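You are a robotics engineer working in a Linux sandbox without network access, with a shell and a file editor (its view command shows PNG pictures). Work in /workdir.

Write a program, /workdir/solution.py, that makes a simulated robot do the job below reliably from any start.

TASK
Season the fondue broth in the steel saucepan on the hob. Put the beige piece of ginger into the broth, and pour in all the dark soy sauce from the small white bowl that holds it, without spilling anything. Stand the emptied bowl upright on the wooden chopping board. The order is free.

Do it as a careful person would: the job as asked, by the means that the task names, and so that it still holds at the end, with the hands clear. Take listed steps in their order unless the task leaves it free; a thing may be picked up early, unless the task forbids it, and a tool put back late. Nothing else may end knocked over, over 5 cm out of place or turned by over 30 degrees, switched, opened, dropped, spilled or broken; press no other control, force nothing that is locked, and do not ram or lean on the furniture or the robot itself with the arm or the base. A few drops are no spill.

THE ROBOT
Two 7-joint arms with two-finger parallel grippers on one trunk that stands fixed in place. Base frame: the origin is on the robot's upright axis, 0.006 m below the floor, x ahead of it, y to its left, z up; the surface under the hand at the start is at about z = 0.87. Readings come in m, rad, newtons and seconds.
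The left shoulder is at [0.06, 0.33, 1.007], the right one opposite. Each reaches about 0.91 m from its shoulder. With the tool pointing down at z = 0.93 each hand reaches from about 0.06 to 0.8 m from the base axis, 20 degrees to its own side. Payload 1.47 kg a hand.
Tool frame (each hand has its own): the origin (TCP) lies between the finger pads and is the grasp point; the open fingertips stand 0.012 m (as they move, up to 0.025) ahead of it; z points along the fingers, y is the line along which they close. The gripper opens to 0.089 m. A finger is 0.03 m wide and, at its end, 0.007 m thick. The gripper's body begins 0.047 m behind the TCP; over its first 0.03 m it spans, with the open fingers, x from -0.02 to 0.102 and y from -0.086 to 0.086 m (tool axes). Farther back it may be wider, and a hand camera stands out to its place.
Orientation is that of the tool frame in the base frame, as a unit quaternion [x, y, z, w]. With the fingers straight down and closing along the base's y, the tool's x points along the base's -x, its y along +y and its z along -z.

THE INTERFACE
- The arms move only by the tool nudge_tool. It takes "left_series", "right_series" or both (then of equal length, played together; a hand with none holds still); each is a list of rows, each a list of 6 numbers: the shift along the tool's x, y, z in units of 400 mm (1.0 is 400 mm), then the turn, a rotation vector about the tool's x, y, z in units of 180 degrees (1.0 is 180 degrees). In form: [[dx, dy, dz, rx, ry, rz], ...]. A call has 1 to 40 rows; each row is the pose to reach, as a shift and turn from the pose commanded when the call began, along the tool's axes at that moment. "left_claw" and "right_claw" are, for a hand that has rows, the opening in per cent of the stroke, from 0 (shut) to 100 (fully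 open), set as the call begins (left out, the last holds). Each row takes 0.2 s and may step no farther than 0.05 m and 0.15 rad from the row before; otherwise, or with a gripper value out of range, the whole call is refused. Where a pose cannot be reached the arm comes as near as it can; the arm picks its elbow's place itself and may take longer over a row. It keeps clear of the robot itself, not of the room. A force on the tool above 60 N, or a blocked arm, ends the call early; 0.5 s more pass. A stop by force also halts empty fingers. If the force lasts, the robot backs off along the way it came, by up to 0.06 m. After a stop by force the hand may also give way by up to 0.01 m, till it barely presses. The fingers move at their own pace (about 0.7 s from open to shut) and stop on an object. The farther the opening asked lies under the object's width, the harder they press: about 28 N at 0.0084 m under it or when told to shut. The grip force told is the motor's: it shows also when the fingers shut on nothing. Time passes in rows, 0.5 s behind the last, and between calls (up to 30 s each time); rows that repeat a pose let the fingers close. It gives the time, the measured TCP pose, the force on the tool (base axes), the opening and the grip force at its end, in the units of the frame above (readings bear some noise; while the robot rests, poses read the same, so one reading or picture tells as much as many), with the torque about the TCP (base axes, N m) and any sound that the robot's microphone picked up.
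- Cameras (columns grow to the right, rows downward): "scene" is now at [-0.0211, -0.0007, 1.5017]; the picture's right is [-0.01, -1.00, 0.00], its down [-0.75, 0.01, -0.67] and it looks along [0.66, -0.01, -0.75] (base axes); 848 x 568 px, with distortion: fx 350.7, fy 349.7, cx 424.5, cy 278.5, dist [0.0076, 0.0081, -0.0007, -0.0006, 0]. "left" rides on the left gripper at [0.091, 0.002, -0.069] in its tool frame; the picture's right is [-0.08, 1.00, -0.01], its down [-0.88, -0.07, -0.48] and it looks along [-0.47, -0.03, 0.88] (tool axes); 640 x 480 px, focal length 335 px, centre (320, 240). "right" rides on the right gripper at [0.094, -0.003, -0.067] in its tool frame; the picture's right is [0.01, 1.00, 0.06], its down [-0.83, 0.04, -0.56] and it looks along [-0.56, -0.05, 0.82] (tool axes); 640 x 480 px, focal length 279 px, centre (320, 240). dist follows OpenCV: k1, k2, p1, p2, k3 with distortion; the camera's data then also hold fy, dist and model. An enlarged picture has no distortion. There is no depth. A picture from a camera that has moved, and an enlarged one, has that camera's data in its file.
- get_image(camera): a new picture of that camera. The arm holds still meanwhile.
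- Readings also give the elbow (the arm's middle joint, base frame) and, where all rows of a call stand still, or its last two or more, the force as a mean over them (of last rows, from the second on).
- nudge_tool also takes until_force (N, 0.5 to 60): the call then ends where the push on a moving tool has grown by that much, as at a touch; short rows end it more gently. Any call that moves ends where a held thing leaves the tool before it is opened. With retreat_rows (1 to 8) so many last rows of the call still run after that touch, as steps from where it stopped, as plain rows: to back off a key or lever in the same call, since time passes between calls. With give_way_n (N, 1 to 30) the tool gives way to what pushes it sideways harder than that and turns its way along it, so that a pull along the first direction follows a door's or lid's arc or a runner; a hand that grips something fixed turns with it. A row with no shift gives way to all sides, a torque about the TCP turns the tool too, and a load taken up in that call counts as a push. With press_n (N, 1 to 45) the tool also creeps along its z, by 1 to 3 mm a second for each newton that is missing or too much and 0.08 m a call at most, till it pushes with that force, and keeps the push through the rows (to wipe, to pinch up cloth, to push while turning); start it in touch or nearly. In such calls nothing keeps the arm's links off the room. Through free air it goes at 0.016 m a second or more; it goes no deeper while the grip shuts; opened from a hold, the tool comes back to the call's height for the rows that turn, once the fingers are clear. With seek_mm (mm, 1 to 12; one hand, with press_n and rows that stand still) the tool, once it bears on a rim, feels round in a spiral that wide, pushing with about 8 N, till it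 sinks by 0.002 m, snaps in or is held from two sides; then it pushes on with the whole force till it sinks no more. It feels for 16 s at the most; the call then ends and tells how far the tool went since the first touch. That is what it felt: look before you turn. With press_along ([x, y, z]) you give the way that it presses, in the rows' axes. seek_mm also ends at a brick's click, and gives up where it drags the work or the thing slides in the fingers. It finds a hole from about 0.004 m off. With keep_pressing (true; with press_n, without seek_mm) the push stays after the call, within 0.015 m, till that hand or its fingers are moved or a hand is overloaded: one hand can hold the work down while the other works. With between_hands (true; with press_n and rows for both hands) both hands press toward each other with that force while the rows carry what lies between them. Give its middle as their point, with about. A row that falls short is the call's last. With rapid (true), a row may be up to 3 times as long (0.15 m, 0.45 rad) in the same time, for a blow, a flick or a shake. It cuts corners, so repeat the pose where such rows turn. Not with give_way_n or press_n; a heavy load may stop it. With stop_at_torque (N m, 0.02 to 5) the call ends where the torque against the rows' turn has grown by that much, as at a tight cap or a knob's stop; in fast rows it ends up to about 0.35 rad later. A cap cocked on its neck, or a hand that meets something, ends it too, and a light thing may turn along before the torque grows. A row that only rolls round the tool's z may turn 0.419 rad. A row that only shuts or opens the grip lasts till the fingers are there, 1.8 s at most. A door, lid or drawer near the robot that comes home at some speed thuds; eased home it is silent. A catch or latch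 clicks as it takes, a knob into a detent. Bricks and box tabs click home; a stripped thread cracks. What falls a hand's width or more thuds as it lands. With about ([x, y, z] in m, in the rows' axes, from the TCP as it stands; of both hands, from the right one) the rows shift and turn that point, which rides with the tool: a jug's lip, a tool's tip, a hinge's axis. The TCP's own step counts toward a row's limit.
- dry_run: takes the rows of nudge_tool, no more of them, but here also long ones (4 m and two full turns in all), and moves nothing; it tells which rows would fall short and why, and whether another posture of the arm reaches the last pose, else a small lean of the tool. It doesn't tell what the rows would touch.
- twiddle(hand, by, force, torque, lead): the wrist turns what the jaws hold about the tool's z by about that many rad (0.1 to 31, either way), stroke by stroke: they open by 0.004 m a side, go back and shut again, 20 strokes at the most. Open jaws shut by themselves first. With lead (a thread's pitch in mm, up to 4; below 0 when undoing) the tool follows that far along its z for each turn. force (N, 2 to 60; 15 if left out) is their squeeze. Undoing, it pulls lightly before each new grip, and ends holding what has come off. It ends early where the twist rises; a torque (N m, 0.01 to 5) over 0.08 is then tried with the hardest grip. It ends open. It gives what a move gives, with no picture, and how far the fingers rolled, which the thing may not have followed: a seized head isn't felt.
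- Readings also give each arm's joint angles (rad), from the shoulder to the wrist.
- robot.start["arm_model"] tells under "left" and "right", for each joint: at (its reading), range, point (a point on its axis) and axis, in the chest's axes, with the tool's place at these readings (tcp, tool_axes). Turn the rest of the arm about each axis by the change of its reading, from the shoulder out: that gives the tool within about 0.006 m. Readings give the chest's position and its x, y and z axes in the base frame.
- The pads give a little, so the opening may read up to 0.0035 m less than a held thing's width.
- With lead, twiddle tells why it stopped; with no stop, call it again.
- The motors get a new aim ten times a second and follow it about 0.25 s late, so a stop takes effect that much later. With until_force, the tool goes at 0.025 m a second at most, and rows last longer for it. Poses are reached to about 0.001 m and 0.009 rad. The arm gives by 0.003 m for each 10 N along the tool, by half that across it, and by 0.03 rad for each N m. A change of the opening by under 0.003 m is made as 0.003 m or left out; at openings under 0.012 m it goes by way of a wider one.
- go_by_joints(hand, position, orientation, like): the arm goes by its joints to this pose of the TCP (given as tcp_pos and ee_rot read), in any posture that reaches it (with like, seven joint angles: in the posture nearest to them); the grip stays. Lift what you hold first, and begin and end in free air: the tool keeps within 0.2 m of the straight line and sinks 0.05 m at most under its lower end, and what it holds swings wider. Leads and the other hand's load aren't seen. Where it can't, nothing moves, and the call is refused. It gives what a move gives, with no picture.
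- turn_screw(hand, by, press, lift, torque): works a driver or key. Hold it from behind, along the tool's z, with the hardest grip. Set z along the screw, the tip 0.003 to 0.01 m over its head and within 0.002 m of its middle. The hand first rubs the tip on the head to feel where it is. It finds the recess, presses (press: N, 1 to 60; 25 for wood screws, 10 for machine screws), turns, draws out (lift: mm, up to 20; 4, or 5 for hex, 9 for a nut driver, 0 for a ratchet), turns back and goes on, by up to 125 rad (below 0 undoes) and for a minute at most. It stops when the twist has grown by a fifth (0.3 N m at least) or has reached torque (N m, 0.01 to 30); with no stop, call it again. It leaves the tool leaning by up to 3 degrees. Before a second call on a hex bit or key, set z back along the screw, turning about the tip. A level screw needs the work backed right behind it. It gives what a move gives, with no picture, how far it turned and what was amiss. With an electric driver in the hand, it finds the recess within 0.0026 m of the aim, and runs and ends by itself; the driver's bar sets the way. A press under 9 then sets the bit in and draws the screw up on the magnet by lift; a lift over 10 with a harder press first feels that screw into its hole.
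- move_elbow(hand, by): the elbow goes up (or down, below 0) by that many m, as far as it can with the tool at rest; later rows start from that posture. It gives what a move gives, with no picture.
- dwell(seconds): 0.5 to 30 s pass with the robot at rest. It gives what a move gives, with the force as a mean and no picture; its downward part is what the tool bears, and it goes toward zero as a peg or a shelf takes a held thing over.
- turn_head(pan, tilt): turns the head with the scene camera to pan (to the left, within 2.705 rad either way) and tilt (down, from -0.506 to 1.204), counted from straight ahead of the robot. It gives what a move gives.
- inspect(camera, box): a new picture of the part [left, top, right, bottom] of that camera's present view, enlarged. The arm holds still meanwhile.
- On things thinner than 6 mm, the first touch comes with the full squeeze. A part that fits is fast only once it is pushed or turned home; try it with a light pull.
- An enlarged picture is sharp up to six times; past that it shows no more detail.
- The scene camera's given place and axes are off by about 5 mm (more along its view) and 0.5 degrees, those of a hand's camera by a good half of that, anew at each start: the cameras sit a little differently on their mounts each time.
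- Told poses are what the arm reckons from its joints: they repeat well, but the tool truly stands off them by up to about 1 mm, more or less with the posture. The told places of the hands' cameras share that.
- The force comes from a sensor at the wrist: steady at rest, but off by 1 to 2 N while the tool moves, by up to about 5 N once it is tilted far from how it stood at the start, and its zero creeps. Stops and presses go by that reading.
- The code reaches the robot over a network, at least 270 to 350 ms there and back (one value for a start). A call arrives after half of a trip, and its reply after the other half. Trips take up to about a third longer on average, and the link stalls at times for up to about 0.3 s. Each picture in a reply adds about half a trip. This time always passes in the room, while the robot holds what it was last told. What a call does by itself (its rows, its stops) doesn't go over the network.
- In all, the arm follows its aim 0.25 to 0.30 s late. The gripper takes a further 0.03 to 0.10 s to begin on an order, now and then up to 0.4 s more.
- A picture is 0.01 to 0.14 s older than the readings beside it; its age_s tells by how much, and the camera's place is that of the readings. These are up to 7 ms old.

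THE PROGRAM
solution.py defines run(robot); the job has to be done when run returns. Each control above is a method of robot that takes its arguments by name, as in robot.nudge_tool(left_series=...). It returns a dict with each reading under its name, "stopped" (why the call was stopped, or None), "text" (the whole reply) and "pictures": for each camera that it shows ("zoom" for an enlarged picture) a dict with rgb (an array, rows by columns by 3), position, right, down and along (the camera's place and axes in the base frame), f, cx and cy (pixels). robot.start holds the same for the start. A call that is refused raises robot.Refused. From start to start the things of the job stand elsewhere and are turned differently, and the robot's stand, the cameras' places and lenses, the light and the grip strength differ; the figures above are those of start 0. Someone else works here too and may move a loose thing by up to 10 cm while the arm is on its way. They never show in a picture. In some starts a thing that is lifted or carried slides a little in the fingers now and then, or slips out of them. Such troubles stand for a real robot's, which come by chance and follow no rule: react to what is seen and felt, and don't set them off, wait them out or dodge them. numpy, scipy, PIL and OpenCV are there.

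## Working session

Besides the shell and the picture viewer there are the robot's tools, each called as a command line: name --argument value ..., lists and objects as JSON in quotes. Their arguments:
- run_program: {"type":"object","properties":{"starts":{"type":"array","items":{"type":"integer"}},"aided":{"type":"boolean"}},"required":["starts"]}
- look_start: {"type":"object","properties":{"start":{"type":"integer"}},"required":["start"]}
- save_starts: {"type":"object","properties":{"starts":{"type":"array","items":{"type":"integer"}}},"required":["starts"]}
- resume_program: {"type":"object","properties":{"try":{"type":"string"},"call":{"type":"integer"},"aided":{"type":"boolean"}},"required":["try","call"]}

Start 0 reads:
time: 0.0
left_tcp_pos: [0.3059, 0.0972, 1.2561]
left_ee_rot: [0.0, 1.0, 0.0, 0.001]
left_force: [0.0, 0.0, 0.0]
left_wrist_torque: [0.0, 0.0, 0.0]
left_grip_width: 0.0889
left_grasp_force: 0.0
left_joint angles: [0.679, -0.269, 0.058, 1.457, 0.016, 1.951, -2.402]
left_elbow: [0.037, 0.3451, 1.3029]
right_tcp_pos: [0.3544, -0.1682, 1.2671]
right_ee_rot: [0.001, 1.0, 0.001, 0.001]
right_force: [0.0, 0.0, 0.0]
right_wrist_torque: [0.0, 0.0, 0.0]
right_grip_width: 0.0889
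right_grasp_force: 0.1
right_joint angles: [1.243, -0.307, -0.515, 1.401, -0.164, 2.002, -2.461]
right_elbow: [0.0699, -0.3811, 1.3]
chest position: [0.0, 0.0, 1.0068]
chest axes: [[1.0, -0.0004, 0.0], [0.0004, 1.0, 0.0], [0.0, 0.0, 1.0]]
head pan, tilt: [-0.01, 0.843]
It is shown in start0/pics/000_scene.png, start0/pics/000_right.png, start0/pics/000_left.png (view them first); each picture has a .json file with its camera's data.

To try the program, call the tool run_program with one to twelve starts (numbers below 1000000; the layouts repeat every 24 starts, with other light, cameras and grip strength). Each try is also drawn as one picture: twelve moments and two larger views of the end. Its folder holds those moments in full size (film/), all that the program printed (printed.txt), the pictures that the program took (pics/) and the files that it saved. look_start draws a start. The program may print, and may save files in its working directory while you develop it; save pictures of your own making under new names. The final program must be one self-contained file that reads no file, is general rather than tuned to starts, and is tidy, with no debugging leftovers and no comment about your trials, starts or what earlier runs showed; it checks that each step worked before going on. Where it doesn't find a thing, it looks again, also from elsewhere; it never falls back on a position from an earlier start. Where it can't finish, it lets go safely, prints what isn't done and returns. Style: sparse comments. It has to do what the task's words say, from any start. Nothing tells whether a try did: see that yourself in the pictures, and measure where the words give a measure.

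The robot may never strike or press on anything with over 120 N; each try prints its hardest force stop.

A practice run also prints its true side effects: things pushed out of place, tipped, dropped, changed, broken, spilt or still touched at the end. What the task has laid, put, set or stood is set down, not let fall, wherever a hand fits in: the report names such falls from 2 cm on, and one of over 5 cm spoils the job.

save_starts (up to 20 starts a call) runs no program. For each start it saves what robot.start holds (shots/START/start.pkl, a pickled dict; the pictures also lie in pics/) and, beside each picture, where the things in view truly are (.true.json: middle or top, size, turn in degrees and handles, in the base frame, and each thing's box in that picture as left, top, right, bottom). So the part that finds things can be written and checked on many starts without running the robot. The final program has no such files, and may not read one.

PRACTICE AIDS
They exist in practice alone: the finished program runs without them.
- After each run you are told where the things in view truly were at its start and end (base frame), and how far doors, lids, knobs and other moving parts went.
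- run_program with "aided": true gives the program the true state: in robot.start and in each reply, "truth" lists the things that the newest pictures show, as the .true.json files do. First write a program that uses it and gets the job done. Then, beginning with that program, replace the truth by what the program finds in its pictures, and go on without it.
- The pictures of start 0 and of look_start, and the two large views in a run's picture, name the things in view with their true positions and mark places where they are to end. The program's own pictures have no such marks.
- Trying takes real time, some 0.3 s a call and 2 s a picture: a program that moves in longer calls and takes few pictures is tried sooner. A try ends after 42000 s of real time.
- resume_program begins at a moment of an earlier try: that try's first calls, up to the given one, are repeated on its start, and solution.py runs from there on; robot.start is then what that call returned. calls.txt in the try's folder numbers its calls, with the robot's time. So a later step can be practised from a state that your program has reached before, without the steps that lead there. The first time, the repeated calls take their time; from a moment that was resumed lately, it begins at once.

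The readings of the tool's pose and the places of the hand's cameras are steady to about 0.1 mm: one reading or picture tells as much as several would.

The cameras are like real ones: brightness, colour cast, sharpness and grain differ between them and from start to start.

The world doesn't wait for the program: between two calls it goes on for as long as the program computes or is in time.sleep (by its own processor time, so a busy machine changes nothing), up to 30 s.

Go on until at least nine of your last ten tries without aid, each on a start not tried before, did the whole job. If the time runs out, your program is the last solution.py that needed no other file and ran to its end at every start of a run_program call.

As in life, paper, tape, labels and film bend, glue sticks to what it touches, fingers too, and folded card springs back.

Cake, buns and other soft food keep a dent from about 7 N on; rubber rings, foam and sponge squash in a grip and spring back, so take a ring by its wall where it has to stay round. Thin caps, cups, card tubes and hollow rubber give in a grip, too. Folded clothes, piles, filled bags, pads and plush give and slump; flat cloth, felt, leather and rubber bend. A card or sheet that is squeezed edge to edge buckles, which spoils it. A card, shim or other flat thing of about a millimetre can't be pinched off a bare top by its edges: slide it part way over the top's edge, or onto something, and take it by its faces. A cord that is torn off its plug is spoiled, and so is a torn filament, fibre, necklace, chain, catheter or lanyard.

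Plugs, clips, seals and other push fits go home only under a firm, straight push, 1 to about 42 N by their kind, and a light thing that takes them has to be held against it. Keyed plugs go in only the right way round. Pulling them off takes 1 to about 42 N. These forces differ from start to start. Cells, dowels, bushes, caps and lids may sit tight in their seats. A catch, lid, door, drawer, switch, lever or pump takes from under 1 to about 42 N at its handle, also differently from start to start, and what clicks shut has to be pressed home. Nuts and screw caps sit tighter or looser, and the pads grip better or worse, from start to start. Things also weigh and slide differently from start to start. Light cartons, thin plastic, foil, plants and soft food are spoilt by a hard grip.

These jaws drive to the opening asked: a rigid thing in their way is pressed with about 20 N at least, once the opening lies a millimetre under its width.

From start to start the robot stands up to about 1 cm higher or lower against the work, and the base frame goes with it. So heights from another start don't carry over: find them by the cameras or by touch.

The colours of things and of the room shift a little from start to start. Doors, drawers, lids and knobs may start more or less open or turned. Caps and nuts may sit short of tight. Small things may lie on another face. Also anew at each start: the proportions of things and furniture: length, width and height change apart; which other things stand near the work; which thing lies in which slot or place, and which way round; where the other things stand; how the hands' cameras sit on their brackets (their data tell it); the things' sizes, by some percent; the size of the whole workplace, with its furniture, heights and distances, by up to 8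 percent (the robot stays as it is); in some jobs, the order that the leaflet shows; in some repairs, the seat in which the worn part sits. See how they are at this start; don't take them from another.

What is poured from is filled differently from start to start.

```bash
cd /workdir; ls -laR . | head -50; cat start0/pics/*.json; nproc; python3 -c "import numpy, scipy, cv2; print(numpy.__version__, scipy.__version__, cv2.__version__)"; pip list 2>/dev/null
```

```text
.:
total 16
drwxr-xr-x  4 agent agent 4096 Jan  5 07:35 .
drwxr-xr-x 22 root  root  4096 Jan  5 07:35 ..
drwxr-xr-x  2 agent agent 4096 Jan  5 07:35 pics
drwxr-xr-x  3 agent agent 4096 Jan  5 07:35 start0

./pics:
total 8
drwxr-xr-x 2 agent agent 4096 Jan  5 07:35 .
drwxr-xr-x 4 agent agent 4096 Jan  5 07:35 ..

./start0:
total 12
drwxr-xr-x 3 agent agent 4096 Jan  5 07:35 .
drwxr-xr-x 4 agent agent 4096 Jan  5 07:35 ..
drwxr-xr-x 2 agent agent 4096 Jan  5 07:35 pics

./start0/pics:
total 1396
drwxr-xr-x 2 agent agent   4096 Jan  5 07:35 .
drwxr-xr-x 3 agent agent   4096 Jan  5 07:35 ..
-rw-r--r-- 1 agent agent    198 Jan  1  1970 000_left.json
-rw-r--r-- 1 agent agent 447912 Jan  1  1970 000_left.png
-rw-r--r-- 1 agent agent    199 Jan  1  1970 000_right.json
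-rw-r--r-- 1 agent agent 387003 Jan  1  1970 000_right.png
-rw-r--r-- 1 agent agent    278 Jan  1  1970 000_scene.json
-rw-r--r-- 1 agent agent 567688 Jan  1  1970 000_scene.png
{"position": [0.2134, 0.0989, 1.3245], "right": [0.0766, 0.997, 0.0114], "down": [0.8764, -0.0728, 0.4762], "along": [0.4755, -0.0265, -0.8793], "f": 335.3, "cx": 320.0, "cy": 240.0, "age_s": 0.027}{"position": [0.261, -0.1713, 1.3343], "right": [-0.0062, 0.9981, -0.0616], "down": [0.8258, 0.0398, 0.5625], "along": [0.5639, -0.0473, -0.8245], "f": 278.8, "cx": 320.0, "cy": 240.0, "age_s": 0.04}{"position": [-0.0211, -0.0007, 1.5017], "right": [-0.0101, -0.9999, 0.0], "down": [-0.7468, 0.0076, -0.665], "along": [0.6649, -0.0067, -0.7469], "f": 350.7, "cx": 424.5, "cy": 278.5, "fy": 349.7, "dist": [0.0076, 0.0081, -0.0007, -0.0006, 0], "model": "radial", "age_s": 0.03}2
2.3.5 1.16.1 4.12.0
```

View /workdir/start0/pics/000_scene.png

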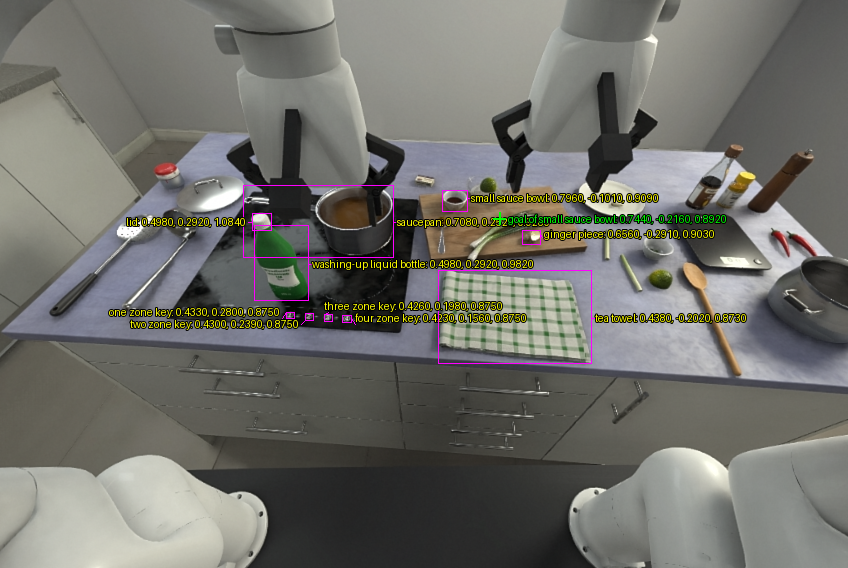

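View /workdir/start0/pics/000_right.png

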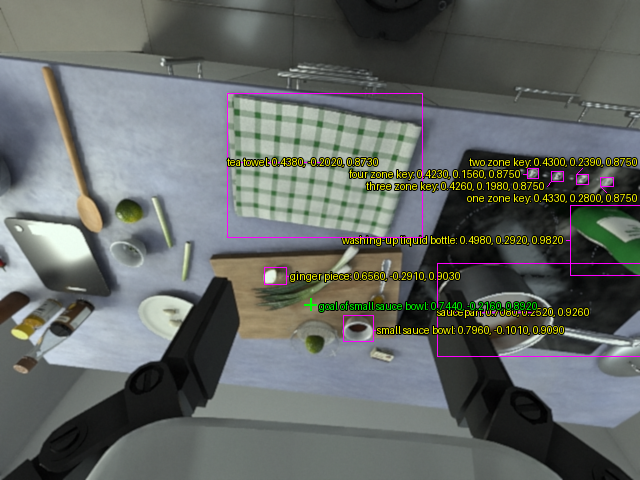

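View /workdir/start0/pics/000_left.png

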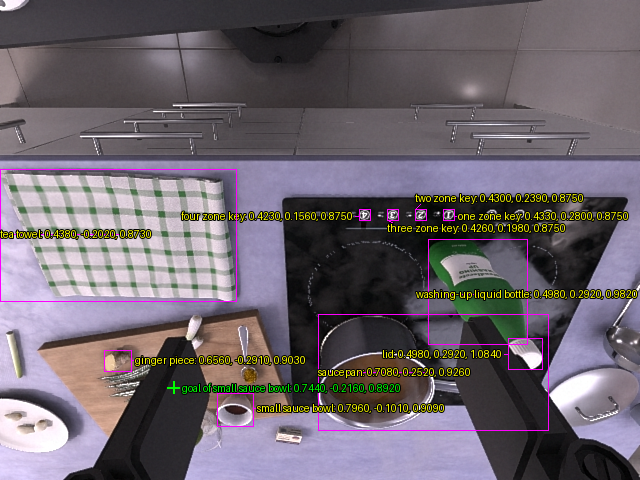

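save_starts --starts '[0,1,2,3,4,5,6,7,8,9,10,11,12,13,14,15,16,17,18,19]'

```text
shots/0: start.pkl, pics/000_scene.true.json, pics/000_right.true.json, pics/000_left.true.json
shots/1: start.pkl, pics/000_scene.true.json, pics/000_right.true.json, pics/000_left.true.json
shots/2: start.pkl, pics/000_scene.true.json, pics/000_right.true.json, pics/000_left.true.json
shots/3: start.pkl, pics/000_scene.true.json, pics/000_right.true.json, pics/000_left.true.json
shots/4: start.pkl, pics/000_scene.true.json, pics/000_right.true.json, pics/000_left.true.json
shots/5: start.pkl, pics/000_scene.true.json, pics/000_right.true.json, pics/000_left.true.json
shots/6: start.pkl, pics/000_scene.true.json, pics/000_right.true.json, pics/000_left.true.json
shots/7: start.pkl, pics/000_scene.true.json, pics/000_right.true.json, pics/000_left.true.json
shots/8: start.pkl, pics/000_scene.true.json, pics/000_right.true.json, pics/000_left.true.json
shots/9: start.pkl, pics/000_scene.true.json, pics/000_right.true.json, pics/000_left.true.json
shots/10: start.pkl, pics/000_scene.true.json, pics/000_right.true.json, pics/000_left.true.json
shots/11: start.pkl, pics/000_scene.true.json, pics/000_right.true.json, pics/000_left.true.json
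shots/12: start.pkl, pics/000_scene.true.json, pics/000_right.true.json, pics/000_left.true.json
shots/13: start.pkl, pics/000_scene.true.json, pics/000_right.true.json, pics/000_left.true.json
shots/14: start.pkl, pics/000_scene.true.json, pics/000_right.true.json, pics/000_left.true.json
shots/15: start.pkl, pics/000_scene.true.json, pics/000_right.true.json, pics/000_left.true.json
shots/16: start.pkl, pics/000_scene.true.json, pics/000_right.true.json, pics/000_left.true.json
shots/17: start.pkl, pics/000_scene.true.json, pics/000_right.true.json, pics/000_left.true.json
shots/18: start.pkl, pics/000_scene.true.json, pics/000_right.true.json, pics/000_left.true.json
shots/19: start.pkl, pics/000_scene.true.json, pics/000_right.true.json, pics/000_left.true.json
```

```bash
cd /workdir; ls shots/0 shots/0/pics; cat shots/0/pics/000_scene.true.json; python3 -c "
import pickle
s=pickle.load(open('shots/0/start.pkl','rb'))
for k,v in s.items():
    if k=='pictures':
        for c,p in v.items(): print(c,{a:(b if a!='rgb' else b.shape) for a,b in p.items()})
    else: print(k,repr(v))
"
```

```text
shots/0:
pics
start.pkl

shots/0/pics:
000_left.json
000_left.png
000_left.true.json
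000_right.json
000_right.png
000_right.true.json
000_scene.json
000_scene.png
000_scene.true.json
{"time_s": 0.0, "things": [{"name": "ginger piece", "centre": [0.656, -0.291, 0.903], "size": [0.05, 0.036, 0.023], "yaw": -75.0, "tilt": 0, "foot_top_z": [0.892, 0.914], "box": [522, 230, 540, 244]}, {"name": "saucepan", "centre": [0.708, 0.252, 0.926], "size": [0.376, 0.189, 0.102], "yaw": 85.0, "tilt": 0, "foot_top_z": [0.875, 0.977], "handles": [[0.715, 0.341, 0.962]], "box": [243, 185, 393, 257]}, {"name": "small sauce bowl", "centre": [0.796, -0.101, 0.909], "size": [0.068, 0.066, 0.035], "yaw": -84.0, "tilt": 0, "foot_top_z": [0.892, 0.927], "box": [442, 190, 467, 211]}, {"name": "chopping board", "top": [0.744, -0.216, 0.892], "size": [0.384, 0.25], "yaw": -84.0}, {"name": "lid", "centre": [0.498, 0.292, 1.084], "size": [0.029, 0.029, 0.017], "yaw": -92.0, "tilt": 0, "foot_top_z": [1.075, 1.093], "box": [252, 213, 271, 230]}, {"name": "washing-up liquid bottle", "centre": [0.498, 0.292, 0.982], "size": [0.075, 0.048, 0.214], "yaw": -92.0, "tilt": 0, "foot_top_z": [0.875, 1.089], "box": [254, 225, 308, 300]}, {"name": "four zone key", "centre": [0.423, 0.156, 0.875], "handles": [[0.423, 0.156, 0.876]], "moves": "slides", "axis": [0.0, 0.0, -1.0], "now": -0.0, "shut_open": [0.0, 0.001], "box": [342, 315, 351, 322]}, {"name": "tea towel", "centre": [0.438, -0.202, 0.873], "corners": [[0.562, -0.063, 0.871], [0.354, -0.041, 0.872], [0.316, -0.343, 0.871], [0.528, -0.363, 0.871]], "top_z": 0.886, "own_corners": [[0.316, -0.343, 0.871], [0.32, -0.342, 0.873], [0.32, -0.335, 0.874], [0.32, -0.331, 0.876]], "lies_open": 0.26, "box": [438, 270, 591, 363]}, {"name": "three zone key", "centre": [0.426, 0.198, 0.875], "handles": [[0.426, 0.198, 0.876]], "moves": "slides", "axis":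 [0.0, 0.0, -1.0], "now": -0.0, "shut_open": [0.0, 0.001], "box": [324, 314, 332, 321]}, {"name": "two zone key", "centre": [0.43, 0.239, 0.875], "handles": [[0.43, 0.239, 0.876]], "moves": "slides", "axis": [0.0, 0.0, -1.0], "now": -0.0, "shut_open": [0.0, 0.001], "box": [305, 313, 313, 320]}, {"name": "one zone key", "centre": [0.433, 0.28, 0.875], "handles": [[0.433, 0.28, 0.876]], "moves": "slides", "axis": [0.0, 0.0, -1.0], "now": -0.0, "shut_open": [0.0, 0.001], "box": [286, 312, 294, 318]}]}stopped None
text 'time: 0.0\nleft_tcp_pos: [0.3059, 0.0972, 1.2561]\nleft_ee_rot: [0.0, 1.0, 0.0, 0.001]\nleft_force: [0.0, 0.0, 0.0]\nleft_wrist_torque: [0.0, 0.0, 0.0]\nleft_grip_width: 0.0889\nleft_grasp_force: 0.0\nleft_joint angles: [0.679, -0.269, 0.058, 1.457, 0.016, 1.951, -2.402]\nleft_elbow: [0.037, 0.3451, 1.3029]\nright_tcp_pos: [0.3544, -0.1682, 1.2671]\nright_ee_rot: [0.001, 1.0, 0.001, 0.001]\nright_force: [0.0, 0.0, 0.0]\nright_wrist_torque: [0.0, 0.0, 0.0]\nright_grip_width: 0.0889\nright_grasp_force: 0.1\nright_joint angles: [1.243, -0.307, -0.515, 1.401, -0.164, 2.002, -2.461]\nright_elbow: [0.0699, -0.3811, 1.3]\nchest position: [0.0, 0.0, 1.0068]\nchest axes: [[1.0, -0.0004, 0.0], [0.0004, 1.0, 0.0], [0.0, 0.0, 1.0]]\nhead pan, tilt: [-0.01, 0.843]'
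time 0.0
left_tcp_pos [0.3059, 0.0972, 1.2561]
left_ee_rot [0.0, 1.0, 0.0, 0.001]
left_force [0.0, 0.0, 0.0]
left_wrist_torque [0.0, 0.0, 0.0]
left_grip_width 0.0889
left_grasp_force 0.0
left_joint angles [0.679, -0.269, 0.058, 1.457, 0.016, 1.951, -2.402]
left_elbow [0.037, 0.3451, 1.3029]
right_tcp_pos [0.3544, -0.1682, 1.2671]
right_ee_rot [0.001, 1.0, 0.001, 0.001]
right_force [0.0, 0.0, 0.0]
right_wrist_torque [0.0, 0.0, 0.0]
right_grip_width 0.0889
right_grasp_force 0.1
right_joint angles [1.243, -0.307, -0.515, 1.401, -0.164, 2.002, -2.461]
right_elbow [0.0699, -0.3811, 1.3]
chest position [0.0, 0.0, 1.0068]
chest axes [[1.0, -0.0004, 0.0], [0.0004, 1.0, 0.0], [0.0, 0.0, 1.0]]
head pan, tilt [-0.01, 0.843]
scene {'position': array([-2.1100e-02, -7.0000e-04,  1.5017e+00]), 'right': array([-0.0101, -0.9999,  0.    ]), 'down': array([-0.7468,  0.0076, -0.665 ]), 'along': array([ 0.6649, -0.0067, -0.7469]), 'f': 350.7, 'cx': 424.5, 'cy': 278.5, 'fy': 349.7, 'dist': array([ 0.0076,  0.0081, -0.0007, -0.0006,  0.    ]), 'model': 'radial', 'age_s': 0.03, 'rgb': (568, 848, 3)}
right {'position': array([ 0.261 , -0.1713,  1.3343]), 'right': array([-0.0062,  0.9981, -0.0616]), 'down': array([0.8258, 0.0398, 0.5625]), 'along': array([ 0.5639, -0.0473, -0.8245]), 'f': 278.8, 'cx': 320.0, 'cy': 240.0, 'age_s': 0.04, 'rgb': (480, 640, 3)}
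left {'position': array([0.2134, 0.0989, 1.3245]), 'right': array([0.0766, 0.997 , 0.0114]), 'down': array([ 0.8764, -0.0728,  0.4762]), 'along': array([ 0.4755, -0.0265, -0.8793]), 'f': 335.3, 'cx': 320.0, 'cy': 240.0, 'age_s': 0.027, 'rgb': (480, 640, 3)}
arm_model {'left': {'at': [0.67893, -0.26878, 0.05829, 1.45787, 0.01571, 1.9511, -2.4007], 'range': [[-3.05433, 3.05433], [-2.02458, 2.05949], [-3.05433, 3.05433], [-0.05236, 3.15905], [-3.05433, 3.05433], [-1.65806, 3.10669], [-3.05433, 3.05433]], 'point': [[0.06, 0.33, 0.0], [0.06, 0.33, 0.0], [-0.0006, 0.3789, 0.2825], [0.0368, 0.3448, 0.2964], [0.2492, 0.1486, 0.4958], [0.2492, 0.1486, 0.4958], [0.3054, 0.0973, 0.3988]], 'axis': [[0.0, 0.0, -1.0], [0.6279, 0.7783, 0.0], [0.2067, -0.1668, -0.9641], [0.6706, 0.7417, 0.0155], [-0.6846, 0.6267, -0.3721], [0.6749, 0.7379, 0.001], [-0.0014, 0.0, 1.0]], 'slides': [False, False, False, False, False, False, False], 'tcp': [0.3056, 0.0973, 0.249], 'tool_axes': [[-1.0, 0.0, -0.0014], [0.0, 1.0, 0.0], [0.0014, 0.0, -1.0]]}, 'right': {'at': [1.24285, -0.30735, -0.51505, 1.4008, -0.16493, 2.00259, -2.46144], 'range': [[-3.05433, 3.05433], [-2.02458, 2.05949], [-3.05433, 3.05433], [-0.05236, 3.15905], [-3.05433, 3.05433], [-1.65806, 3.10669], [-3.05433, 3.05433]], 'point': [[0.06, -0.33, 0.0], [0.06, -0.33, 0.0], [0.0314, -0.4139, 0.2793], [0.0699, -0.381, 0.2931], [0.2948, -0.2162, 0.5066], [0.2948, -0.2162, 0.5066], [0.3542, -0.1684, 0.4098]], 'axis': [[0.0, 0.0, 1.0], [-0.9467, 0.3222, 0.0], [-0.0975, -0.2865, 0.9531], [-0.6726, 0.7248, 0.149], [0.7064, 0.5691, 0.4208], [-0.6274, 0.7787, 0.0001], [0.0019, 0.0017, -1.0]], 'slides': [False, False, False, False, False, False, False], 'tcp': [0.3545, -0.1681, 0.26], 'tool_axes': [[-1.0, 0.0019, -0.0019], [0.0019, 1.0, 0.0017], [0.0019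, 0.0017, -1.0]]}}
```

save_starts --starts '[20,21,22,23,24,25,26,27,28,29,30,31,32,33,34,35,36,37,38,39]'

```text
shots/20: start.pkl, pics/000_scene.true.json, pics/000_right.true.json, pics/000_left.true.json
shots/21: start.pkl, pics/000_scene.true.json, pics/000_right.true.json, pics/000_left.true.json
shots/22: start.pkl, pics/000_scene.true.json, pics/000_right.true.json, pics/000_left.true.json
shots/23: start.pkl, pics/000_scene.true.json, pics/000_right.true.json, pics/000_left.true.json
shots/24: start.pkl, pics/000_scene.true.json, pics/000_right.true.json, pics/000_left.true.json
shots/25: start.pkl, pics/000_scene.true.json, pics/000_right.true.json, pics/000_left.true.json
shots/26: start.pkl, pics/000_scene.true.json, pics/000_right.true.json, pics/000_left.true.json
shots/27: start.pkl, pics/000_scene.true.json, pics/000_right.true.json, pics/000_left.true.json
shots/28: start.pkl, pics/000_scene.true.json, pics/000_right.true.json, pics/000_left.true.json
shots/29: start.pkl, pics/000_scene.true.json, pics/000_right.true.json, pics/000_left.true.json
shots/30: start.pkl, pics/000_scene.true.json, pics/000_right.true.json, pics/000_left.true.json
shots/31: start.pkl, pics/000_scene.true.json, pics/000_right.true.json, pics/000_left.true.json
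shots/32: start.pkl, pics/000_scene.true.json, pics/000_right.true.json, pics/000_left.true.json
shots/33: start.pkl, pics/000_scene.true.json, pics/000_right.true.json, pics/000_left.true.json
shots/34: start.pkl, pics/000_scene.true.json, pics/000_right.true.json, pics/000_left.true.json
shots/35: start.pkl, pics/000_scene.true.json, pics/000_right.true.json, pics/000_left.true.json
shots/36: start.pkl, pics/000_scene.true.json, pics/000_right.true.json, pics/000_left.true.json
shots/37: start.pkl, pics/000_scene.true.json, pics/000_right.true.json, pics/000_left.true.json
shots/38: start.pkl, pics/000_scene.true.json, pics/000_right.true.json, pics/000_left.true.json
shots/39: start.pkl, pics/000_scene.true.json, pics/000_right.true.json, pics/000_left.true.json
```

```bash
cd /workdir; mkdir -p dev; cat > dev/tab.py <<'E'
import json,glob,pickle,sys
for s in range(40):
    T={}
    for c in ['scene','left','right']:
        for t in json.load(open(f'shots/{s}/pics/000_{c}.true.json'))['things']:
            T[t['name']]=t
    print('==',s)
    for n,t in T.items():
        if 'key' in n: continue
        print('  ',n,t.get('centre',t.get('top')),t.get('size'),t.get('yaw'),t.get('tilt'),t.get('foot_top_z'),t.get('handles',''))
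E
python3 dev/tab.py | head -190
python3 - <<'E'
import cv2,numpy as np
for k in range(4):
    ims=[]
    for s in range(6*k,6*k+6):
        im=cv2.imread(f'/workdir/shots/{s}/pics/000_scene.png')[60:420]
        cv2.putText(im,str(s),(10,30),0,1,(0,255,255),2)
        ims.append(im)
    cv2.imwrite(f'/workdir/dev/m{k}.png',np.vstack([np.hstack(ims[i:i+2]) for i in (0,2,4)]))
E
```

```text
== 0
   ginger piece [0.656, -0.291, 0.903] [0.05, 0.036, 0.023] -75.0 0 [0.892, 0.914] 
   saucepan [0.708, 0.252, 0.926] [0.376, 0.189, 0.102] 85.0 0 [0.875, 0.977] [[0.715, 0.341, 0.962]]
   small sauce bowl [0.796, -0.101, 0.909] [0.068, 0.066, 0.035] -84.0 0 [0.892, 0.927] 
   chopping board [0.744, -0.216, 0.892] [0.384, 0.25] -84.0 None None 
   lid [0.498, 0.292, 1.084] [0.029, 0.029, 0.017] -92.0 0 [1.075, 1.093] 
   washing-up liquid bottle [0.498, 0.292, 0.982] [0.075, 0.048, 0.214] -92.0 0 [0.875, 1.089] 
   tea towel [0.438, -0.202, 0.873] None None None None 
== 1
   ginger piece [0.687, -0.127, 0.871] [0.046, 0.033, 0.023] -78.0 0 [0.86, 0.883] 
   saucepan [0.61, 0.162, 0.894] [0.365, 0.184, 0.099] 154.0 0 [0.844, 0.943] [[0.531, 0.2, 0.929]]
   small sauce bowl [0.769, -0.041, 0.877] [0.066, 0.064, 0.034] 74.0 0 [0.86, 0.894] 
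   chopping board [0.714, -0.209, 0.86] [0.374, 0.243] -78.0 None None 
   tea towel [0.414, -0.212, 0.842] None None None None 
== 2
   ginger piece [0.636, -0.221, 0.867] [0.046, 0.033, 0.021] -98.0 0 [0.857, 0.878] 
   saucepan [0.504, 0.048, 0.89] [0.363, 0.183, 0.098] 170.0 0 [0.841, 0.939] [[0.419, 0.064, 0.925]]
   small sauce bowl [0.737, -0.166, 0.874] [0.066, 0.064, 0.034] -90.0 0 [0.857, 0.891] 
   chopping board [0.632, -0.307, 0.857] [0.372, 0.242] -98.0 None None 
== 3
   ginger piece [0.727, -0.052, 0.883] [0.05, 0.036, 0.022] -81.0 0 [0.872, 0.894] 
   saucepan [0.556, 0.197, 0.906] [0.372, 0.187, 0.101] 119.0 0 [0.856, 0.957] [[0.514, 0.274, 0.942]]
   small sauce bowl [0.731, -0.123, 0.889] [0.067, 0.066, 0.035] -85.0 0 [0.872, 0.907] 
   chopping board [0.677, -0.236, 0.872] [0.381, 0.248] -85.0 None None 
   tea towel [0.362, -0.224, 0.853] None None None None 
   teaspoon [0.611, -0.081, 0.879] [0.135, 0.029, 0.014] -5.0 0 [0.872, 0.886] 
== 4
   ginger piece [0.624, -0.135, 0.881] [0.049, 0.035, 0.022] -86.0 0 [0.87, 0.892] 
   saucepan [0.542, 0.166, 0.904] [0.368, 0.185, 0.1] 169.0 0 [0.854, 0.953] [[0.456, 0.182, 0.94]]
   small sauce bowl [0.715, -0.05, 0.887] [0.067, 0.065, 0.035] 88.0 0 [0.87, 0.905] 
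   chopping board [0.638, -0.221, 0.87] [0.377, 0.245] -86.0 None None 
   lid [0.536, 0.382, 1.059] [0.029, 0.029, 0.017] 29.0 0 [1.05, 1.067] 
   tea towel [0.347, -0.216, 0.852] None None None None 
   spring onion [0.559, -0.174, 0.878] [0.096, 0.077, 0.015] -87.0 0 [0.87, 0.885] 
   washing-up liquid bottle [0.536, 0.382, 0.959] [0.073, 0.047, 0.21] 29.0 0 [0.854, 1.064] 
   teaspoon [0.576, -0.066, 0.877] [0.133, 0.029, 0.014] -6.0 0 [0.87, 0.884] 
== 5
   ginger piece [0.61, -0.392, 0.868] [0.047, 0.034, 0.02] -155.0 0 [0.858, 0.878] 
   saucepan [0.562, 0.053, 0.891] [0.366, 0.184, 0.099] -173.0 0 [0.841, 0.941] [[0.476, 0.041, 0.927]]
   small sauce bowl [0.726, -0.09, 0.875] [0.066, 0.065, 0.034] 94.0 0 [0.858, 0.892] 
   chopping board [0.656, -0.253, 0.858] [0.375, 0.244] -77.0 None None 
   tea towel [0.327, -0.254, 0.839] None None None None 
   spring onion [0.572, -0.219, 0.865] [0.094, 0.076, 0.015] -77.0 0 [0.858, 0.873] 
== 6
   ginger piece [0.596, -0.191, 0.867] [0.05, 0.036, 0.02] 74.0 0 [0.857, 0.877] 
   saucepan [0.602, 0.35, 0.89] [0.361, 0.182, 0.098] 97.0 0 [0.841, 0.939] [[0.591, 0.435, 0.925]]
   small sauce bowl [0.747, 0.025, 0.874] [0.065, 0.064, 0.034] -94.0 0 [0.857, 0.891] 
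   chopping board [0.686, -0.131, 0.857] [0.37, 0.241] -78.0 None None 
   lid [0.426, 0.352, 0.929] [0.036, 0.036, 0.017] -14.0 0 [0.92, 0.937] 
== 7
   ginger piece [0.547, -0.334, 0.871] [0.049, 0.035, 0.021] 99.0 0 [0.86, 0.881] 
   saucepan [0.591, 0.23, 0.893] [0.362, 0.182, 0.098] 111.0 0 [0.844, 0.942] [[0.56, 0.31, 0.929]]
   small sauce bowl [0.715, -0.175, 0.877] [0.065, 0.064, 0.034] -95.0 0 [0.86, 0.894] 
   chopping board [0.644, -0.274, 0.86] [0.37, 0.241] -95.0 None None 
== 8
   ginger piece [0.653, -0.199, 0.877] [0.048, 0.035, 0.021] -93.0 0 [0.866, 0.888] 
   saucepan [0.521, 0.105, 0.9] [0.365, 0.184, 0.099] 164.0 0 [0.85, 0.949] [[0.438, 0.129, 0.935]]
   small sauce bowl [0.759, -0.145, 0.883] [0.066, 0.064, 0.034] 35.0 0 [0.866, 0.901] 
   chopping board [0.656, -0.285, 0.866] [0.374, 0.243] -93.0 None None 
   tea towel [0.358, -0.298, 0.848] None None None None 
   spring onion [0.584, -0.23, 0.874] [0.095, 0.076, 0.015] -93.0 0 [0.866, 0.881] 
== 9
   ginger piece [0.656, -0.148, 0.871] [0.046, 0.033, 0.021] -77.0 0 [0.86, 0.881] 
   saucepan [0.515, 0.155, 0.893] [0.364, 0.183, 0.098] 161.0 0 [0.844, 0.943] [[0.434, 0.183, 0.929]]
   small sauce bowl [0.72, -0.112, 0.877] [0.066, 0.064, 0.034] -77.0 0 [0.86, 0.894] 
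   chopping board [0.684, -0.229, 0.86] [0.372, 0.242] -77.0 None None 
   teaspoon [0.598, -0.089, 0.867] [0.132, 0.029, 0.013] 4.0 0 [0.86, 0.874] 
== 10
   ginger piece [0.754, 0.242, 0.888] [0.05, 0.036, 0.023] -89.0 0 [0.876, 0.899] 
   saucepan [0.764, -0.27, 0.911] [0.376, 0.189, 0.102] -109.0 0 [0.86, 0.962] [[0.734, -0.354, 0.948]]
   small sauce bowl [0.585, 0.025, 0.894] [0.068, 0.066, 0.035] -93.0 0 [0.876, 0.912] 
   chopping board [0.675, 0.199, 0.877] [0.385, 0.25] 91.0 None None 
   lime half [0.569, 0.194, 0.918] [0.048, 0.046, 0.031] 91.0 2 [0.902, 0.934] 
   glass citrus juicer [0.575, 0.2, 0.901] [0.124, 0.141, 0.049] -48.0 0 [0.876, 0.925] 
   lid [0.528, -0.29, 0.946] [0.038, 0.038, 0.017] -1.0 0 [0.938, 0.955] 
   stock box lid [0.481, -0.116, 0.869] None None None None [[0.494, -0.117, 0.87]]
   stock cube box [0.48, -0.116, 0.862] [0.046, 0.028, 0.014] 86.0 0 [0.855, 0.869] 
   curry jar [0.448, 0.443, 0.903] [0.041, 0.041, 0.096] 167.0 0 [0.855, 0.951] 
== 11
   ginger piece [0.557, -0.342, 0.889] [0.051, 0.037, 0.022] -134.0 0 [0.878, 0.9] 
   saucepan [0.562, 0.202, 0.912] [0.372, 0.187, 0.101] 112.0 0 [0.861, 0.962] [[0.528, 0.284, 0.948]]
   small sauce bowl [0.729, -0.098, 0.895] [0.067, 0.066, 0.035] 106.0 0 [0.878, 0.913] 
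   chopping board [0.642, -0.241, 0.878] [0.381, 0.248] -93.0 None None 
   tea towel [0.339, -0.238, 0.859] None None None None 
   spring onion [0.53, -0.166, 0.885] [0.077, 0.084, 0.015] -93.0 0 [0.878, 0.893] 
== 12
   ginger piece [0.614, -0.194, 0.893] [0.046, 0.034, 0.024] -77.0 0 [0.881, 0.905] 
   saucepan [0.633, 0.161, 0.915] [0.376, 0.189, 0.102] 97.0 0 [0.864, 0.966] [[0.622, 0.249, 0.952]]
   small sauce bowl [0.684, -0.11, 0.898] [0.068, 0.066, 0.035] 76.0 0 [0.881, 0.916] 
   chopping board [0.642, -0.278, 0.881] [0.385, 0.251] -77.0 None None 
   spring onion [0.554, -0.243, 0.889] [0.098, 0.079, 0.016] -77.0 0 [0.881, 0.897] 
   tea towel [0.336, -0.278, 0.862] None None None None 
   teaspoon [0.555, -0.132, 0.888] [0.136, 0.03, 0.014] 3.0 0 [0.881, 0.895] 
   spring onion leaf [0.602, -0.327, 0.884] None None None None 
== 13
   ginger piece [0.63, 0.136, 0.868] [0.046, 0.034, 0.02] 82.0 0 [0.858, 0.878] 
   saucepan [0.797, -0.224, 0.892] [0.367, 0.185, 0.099] -36.0 0 [0.842, 0.941] [[0.868, -0.275, 0.928]]
   small sauce bowl [0.514, 0.08, 0.875] [0.066, 0.065, 0.035] -153.0 0 [0.858, 0.893] 
   chopping board [0.633, 0.223, 0.858] [0.376, 0.245] 82.0 None None 
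   lime half [0.529, 0.234, 0.899] [0.047, 0.045, 0.03] 82.0 2 [0.883, 0.915] 
   glass citrus juicer [0.536, 0.238, 0.882] [0.121, 0.137, 0.047] -57.0 0 [0.858, 0.906] 
   stock box lid [0.507, -0.061, 0.851] None None None None [[0.52, -0.055, 0.851]]
   stock cube box [0.505, -0.061, 0.844] [0.051, 0.031, 0.013] 113.0 0 [0.837, 0.85] 
   oak chopping board [0.633, 0.223, 0.848] [0.395, 0.264, 0.021] 82.0 0 [0.837, 0.858] 
   spring onion leaf [0.654, 0.273, 0.867] None None None None 
   teaspoon [0.663, 0.059, 0.865] [0.133, 0.029, 0.014] 163.0 0 [0.858, 0.872] 
== 14
   ginger piece [0.639, -0.238, 0.915] [0.048, 0.035, 0.023] -91.0 0 [0.903, 0.926] 
   saucepan [0.563, 0.071, 0.938] [0.38, 0.191, 0.103] 156.0 0 [0.887, 0.989] [[0.48, 0.107, 0.975]]
   small sauce bowl [0.731, -0.17, 0.921] [0.069, 0.067, 0.036] 28.0 0 [0.903, 0.939] 
   chopping board [0.646, -0.328, 0.903] [0.389, 0.253] -91.0 None None 
== 15
   ginger piece [0.64, -0.156, 0.89] [0.045, 0.033, 0.021] -90.0 0 [0.879, 0.9] 
   saucepan [0.54, 0.176, 0.914] [0.377, 0.189, 0.102] 167.0 0 [0.863, 0.965] [[0.453, 0.195, 0.95]]
   small sauce bowl [0.74, -0.1, 0.897] [0.068, 0.066, 0.035] -8.0 0 [0.879, 0.915] 
   chopping board [0.65, -0.244, 0.879] [0.385, 0.251] -90.0 None None 
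   tea towel [0.346, -0.248, 0.861] None None None None 
   spring onion [0.572, -0.192, 0.887] [0.097, 0.078, 0.016] -90.0 0 [0.879, 0.895] 
   teaspoon [0.596, -0.082, 0.886] [0.136, 0.03, 0.014] -9.0 0 [0.879, 0.893] 
   spring onion leaf [0.637, -0.273, 0.883] None None None None 
== 16
   ginger piece [0.645, -0.17, 0.855] [0.049, 0.035, 0.021] -95.0 0 [0.844, 0.865] 
   saucepan [0.592, 0.205, 0.878] [0.361, 0.181, 0.098] 115.0 0 [0.829, 0.926] [[0.556, 0.283, 0.913]]
   small sauce bowl [0.737, -0.104, 0.861] [0.065, 0.064, 0.034] -119.0 0 [0.844, 0.878] 
   chopping board [0.646, -0.256, 0.844] [0.369, 0.241] -95.0 None None 
== 17
   ginger piece [0.665, 0.094, 0.887] [0.05, 0.036, 0.022] 87.0 0 [0.876, 0.898] 
   saucepan [0.76, -0.217, 0.91] [0.376, 0.189, 0.102] -9.0 0 [0.859, 0.961] [[0.848, -0.231, 0.947]]
   small sauce bowl [0.552, 0.02, 0.893] [0.068, 0.066, 0.035] 141.0 0 [0.876, 0.911] 
   chopping board [0.66, 0.183, 0.876] [0.384, 0.25] 87.0 None None 
   lime half [0.554, 0.185, 0.918] [0.048, 0.046, 0.031] 87.0 2 [0.901, 0.934] 
   glass citrus juicer [0.561, 0.19, 0.9] [0.124, 0.141, 0.049] -52.0 0 [0.876, 0.924] 
== 18
   ginger piece [0.682, -0.13, 0.889] [0.049, 0.035, 0.023] -84.0 0 [0.878, 0.901] 
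   saucepan [0.621, 0.191, 0.912] [0.376, 0.189, 0.102] 97.0 0 [0.861, 0.963] [[0.61, 0.28, 0.949]]
   small sauce bowl [0.753, -0.102, 0.895] [0.068, 0.066, 0.035] -84.0 0 [0.878, 0.913] 
   chopping board [0.701, -0.217, 0.878] [0.385, 0.251] -84.0 None None 
   lid [0.431, 0.444, 0.952] [0.038, 0.038, 0.017] -113.0 0 [0.944, 0.961] 
== 19
   ginger piece [0.713, 0.268, 0.878] [0.048, 0.034, 0.023] -154.0 0 [0.867, 0.889] 
   saucepan [0.747, -0.286, 0.9] [0.365, 0.183, 0.099] -100.0 0 [0.851, 0.949] [[0.732, -0.371, 0.935]]
   small sauce bowl [0.589, 0.032, 0.884] [0.066, 0.064, 0.034] 100.0 0 [0.867, 0.901] 
   chopping board [0.632, 0.147, 0.867] [0.373, 0.243] 100.0 None None 
   lime half [0.531, 0.125, 0.907] [0.047, 0.045, 0.03] 100.0 2 [0.891, 0.923] 
   glass citrus juicer [0.536, 0.132, 0.89] [0.12, 0.136, 0.047] -39.0 0 [0.867, 0.914] 
   stock box lid [0.504, -0.163, 0.861] None None None None [[0.517, -0.163, 0.861]]
== 20
   ginger piece [0.642, -0.136, 0.894] [0.05, 0.036, 0.021] -82.0 0 [0.883, 0.904] 
   saucepan [0.608, 0.275, 0.918] [0.377, 0.19, 0.102] 73.0 0 [0.867, 0.969] [[0.633, 0.361, 0.955]]
   small sauce bowl [0.73, -0.046, 0.901] [0.068, 0.066, 0.035] -76.0 0 [0.883, 0.919] 
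   chopping board [0.664, -0.223, 0.883] [0.386, 0.251] -82.0 None None 
   tea towel [0.341, -0.233, 0.865] None None None None 
   spring onion [0.58, -0.181, 0.891] [0.098, 0.079, 0.016] -82.0 0 [0.883, 0.899] 
   teaspoon [0.588, -0.069, 0.89] [0.137, 0.03, 0.014] -2.0 0 [0.883, 0.897] 
   spring onion leaf [0.62, -0.269, 0.887] None None None None 
== 21
   ginger piece [0.637, -0.188, 0.858] [0.049, 0.035, 0.021] -93.0 0 [0.848, 0.868] 
   saucepan [0.608, 0.147, 0.881] [0.361, 0.181, 0.098] 81.0 0 [0.832, 0.929] [[0.621, 0.231, 0.916]]
   small sauce bowl [0.744, -0.122, 0.865] [0.065, 0.064, 0.034] -58.0 0 [0.848, 0.882] 
   chopping board [0.641, -0.274, 0.848] [0.369, 0.24] -93.0 None None 
   tea towel [0.357, -0.289, 0.83] None None None None 
   spring onion [0.533, -0.199, 0.855] [0.077, 0.083, 0.015] -93.0 0 [0.848, 0.863] 
== 22
   ginger piece [0.655, -0.263, 0.893] [0.046, 0.033, 0.022] -97.0 0 [0.882, 0.903] 
   saucepan [0.534, 0.006, 0.916] [0.37, 0.186, 0.1] 178.0 0 [0.866, 0.966] [[0.446, 0.009, 0.952]]
   small sauce bowl [0.729, -0.252, 0.899] [0.067, 0.065, 0.035] -97.0 0 [0.882, 0.917] 
   chopping board [0.653, -0.35, 0.882] [0.379, 0.247] -97.0 None None 
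   lid [0.334, -0.556, 1.067] [0.029, 0.029, 0.017] 134.0 0 [1.058, 1.075] 
   tea towel [0.33, -0.329, 0.863] None None None None 
   washing-up liquid bottle [0.334, -0.556, 0.966] [0.074, 0.047, 0.211] 134.0 0 [0.861, 1.072] 
== 23
   ginger piece [0.647, -0.225, 0.886] [0.049, 0.036, 0.022] -85.0 0 [0.875, 0.897] 
   saucepan [0.538, 0.083, 0.909] [0.371, 0.186, 0.1] 178.0 0 [0.859, 0.959] [[0.45, 0.086, 0.945]]
   small sauce bowl [0.737, -0.161, 0.892] [0.067, 0.065, 0.035] 169.0 0 [0.875, 0.91] 
   chopping board [0.663, -0.312, 0.875] [0.38, 0.247] -85.0 None None 
== 24
   ginger piece [0.656, -0.291, 0.903] [0.05, 0.036, 0.023] -75.0 0 [0.892, 0.914] 
   saucepan [0.708, 0.252, 0.926] [0.376, 0.189, 0.102] 85.0 0 [0.875, 0.977] [[0.715, 0.341, 0.962]]
   small sauce bowl [0.796, -0.101, 0.909] [0.068, 0.066, 0.035] -84.0 0 [0.892, 0.927] 
   chopping board [0.744, -0.216, 0.892] [0.384, 0.25] -84.0 None None 
   lid [0.498, 0.292, 1.084] [0.029, 0.029, 0.017] -92.0 0 [1.075, 1.093] 
   washing-up liquid bottle [0.498, 0.292, 0.982] [0.075, 0.048, 0.214] -92.0 0 [0.875, 1.089] 
   tea towel [0.438, -0.202, 0.873] None None None None 
   spring onion [0.662, -0.172, 0.899] [0.096, 0.077, 0.015] -84.0 0 [0.891, 0.907] 
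== 25
   ginger piece [0.687, -0.127, 0.871] [0.046, 0.033, 0.023] -78.0 0 [0.86, 0.883] 
   saucepan [0.61, 0.162, 0.894] [0.365, 0.184, 0.099] 154.0 0 [0.844, 0.943] [[0.531, 0.2, 0.929]]
   small sauce bowl [0.769, -0.041, 0.877] [0.066, 0.064, 0.034] 74.0 0 [0.86, 0.894] 
   chopping board [0.714, -0.209, 0.86] [0.374, 0.243] -78.0 None None 
   tea towel [0.414, -0.212, 0.842] None None None None 
```

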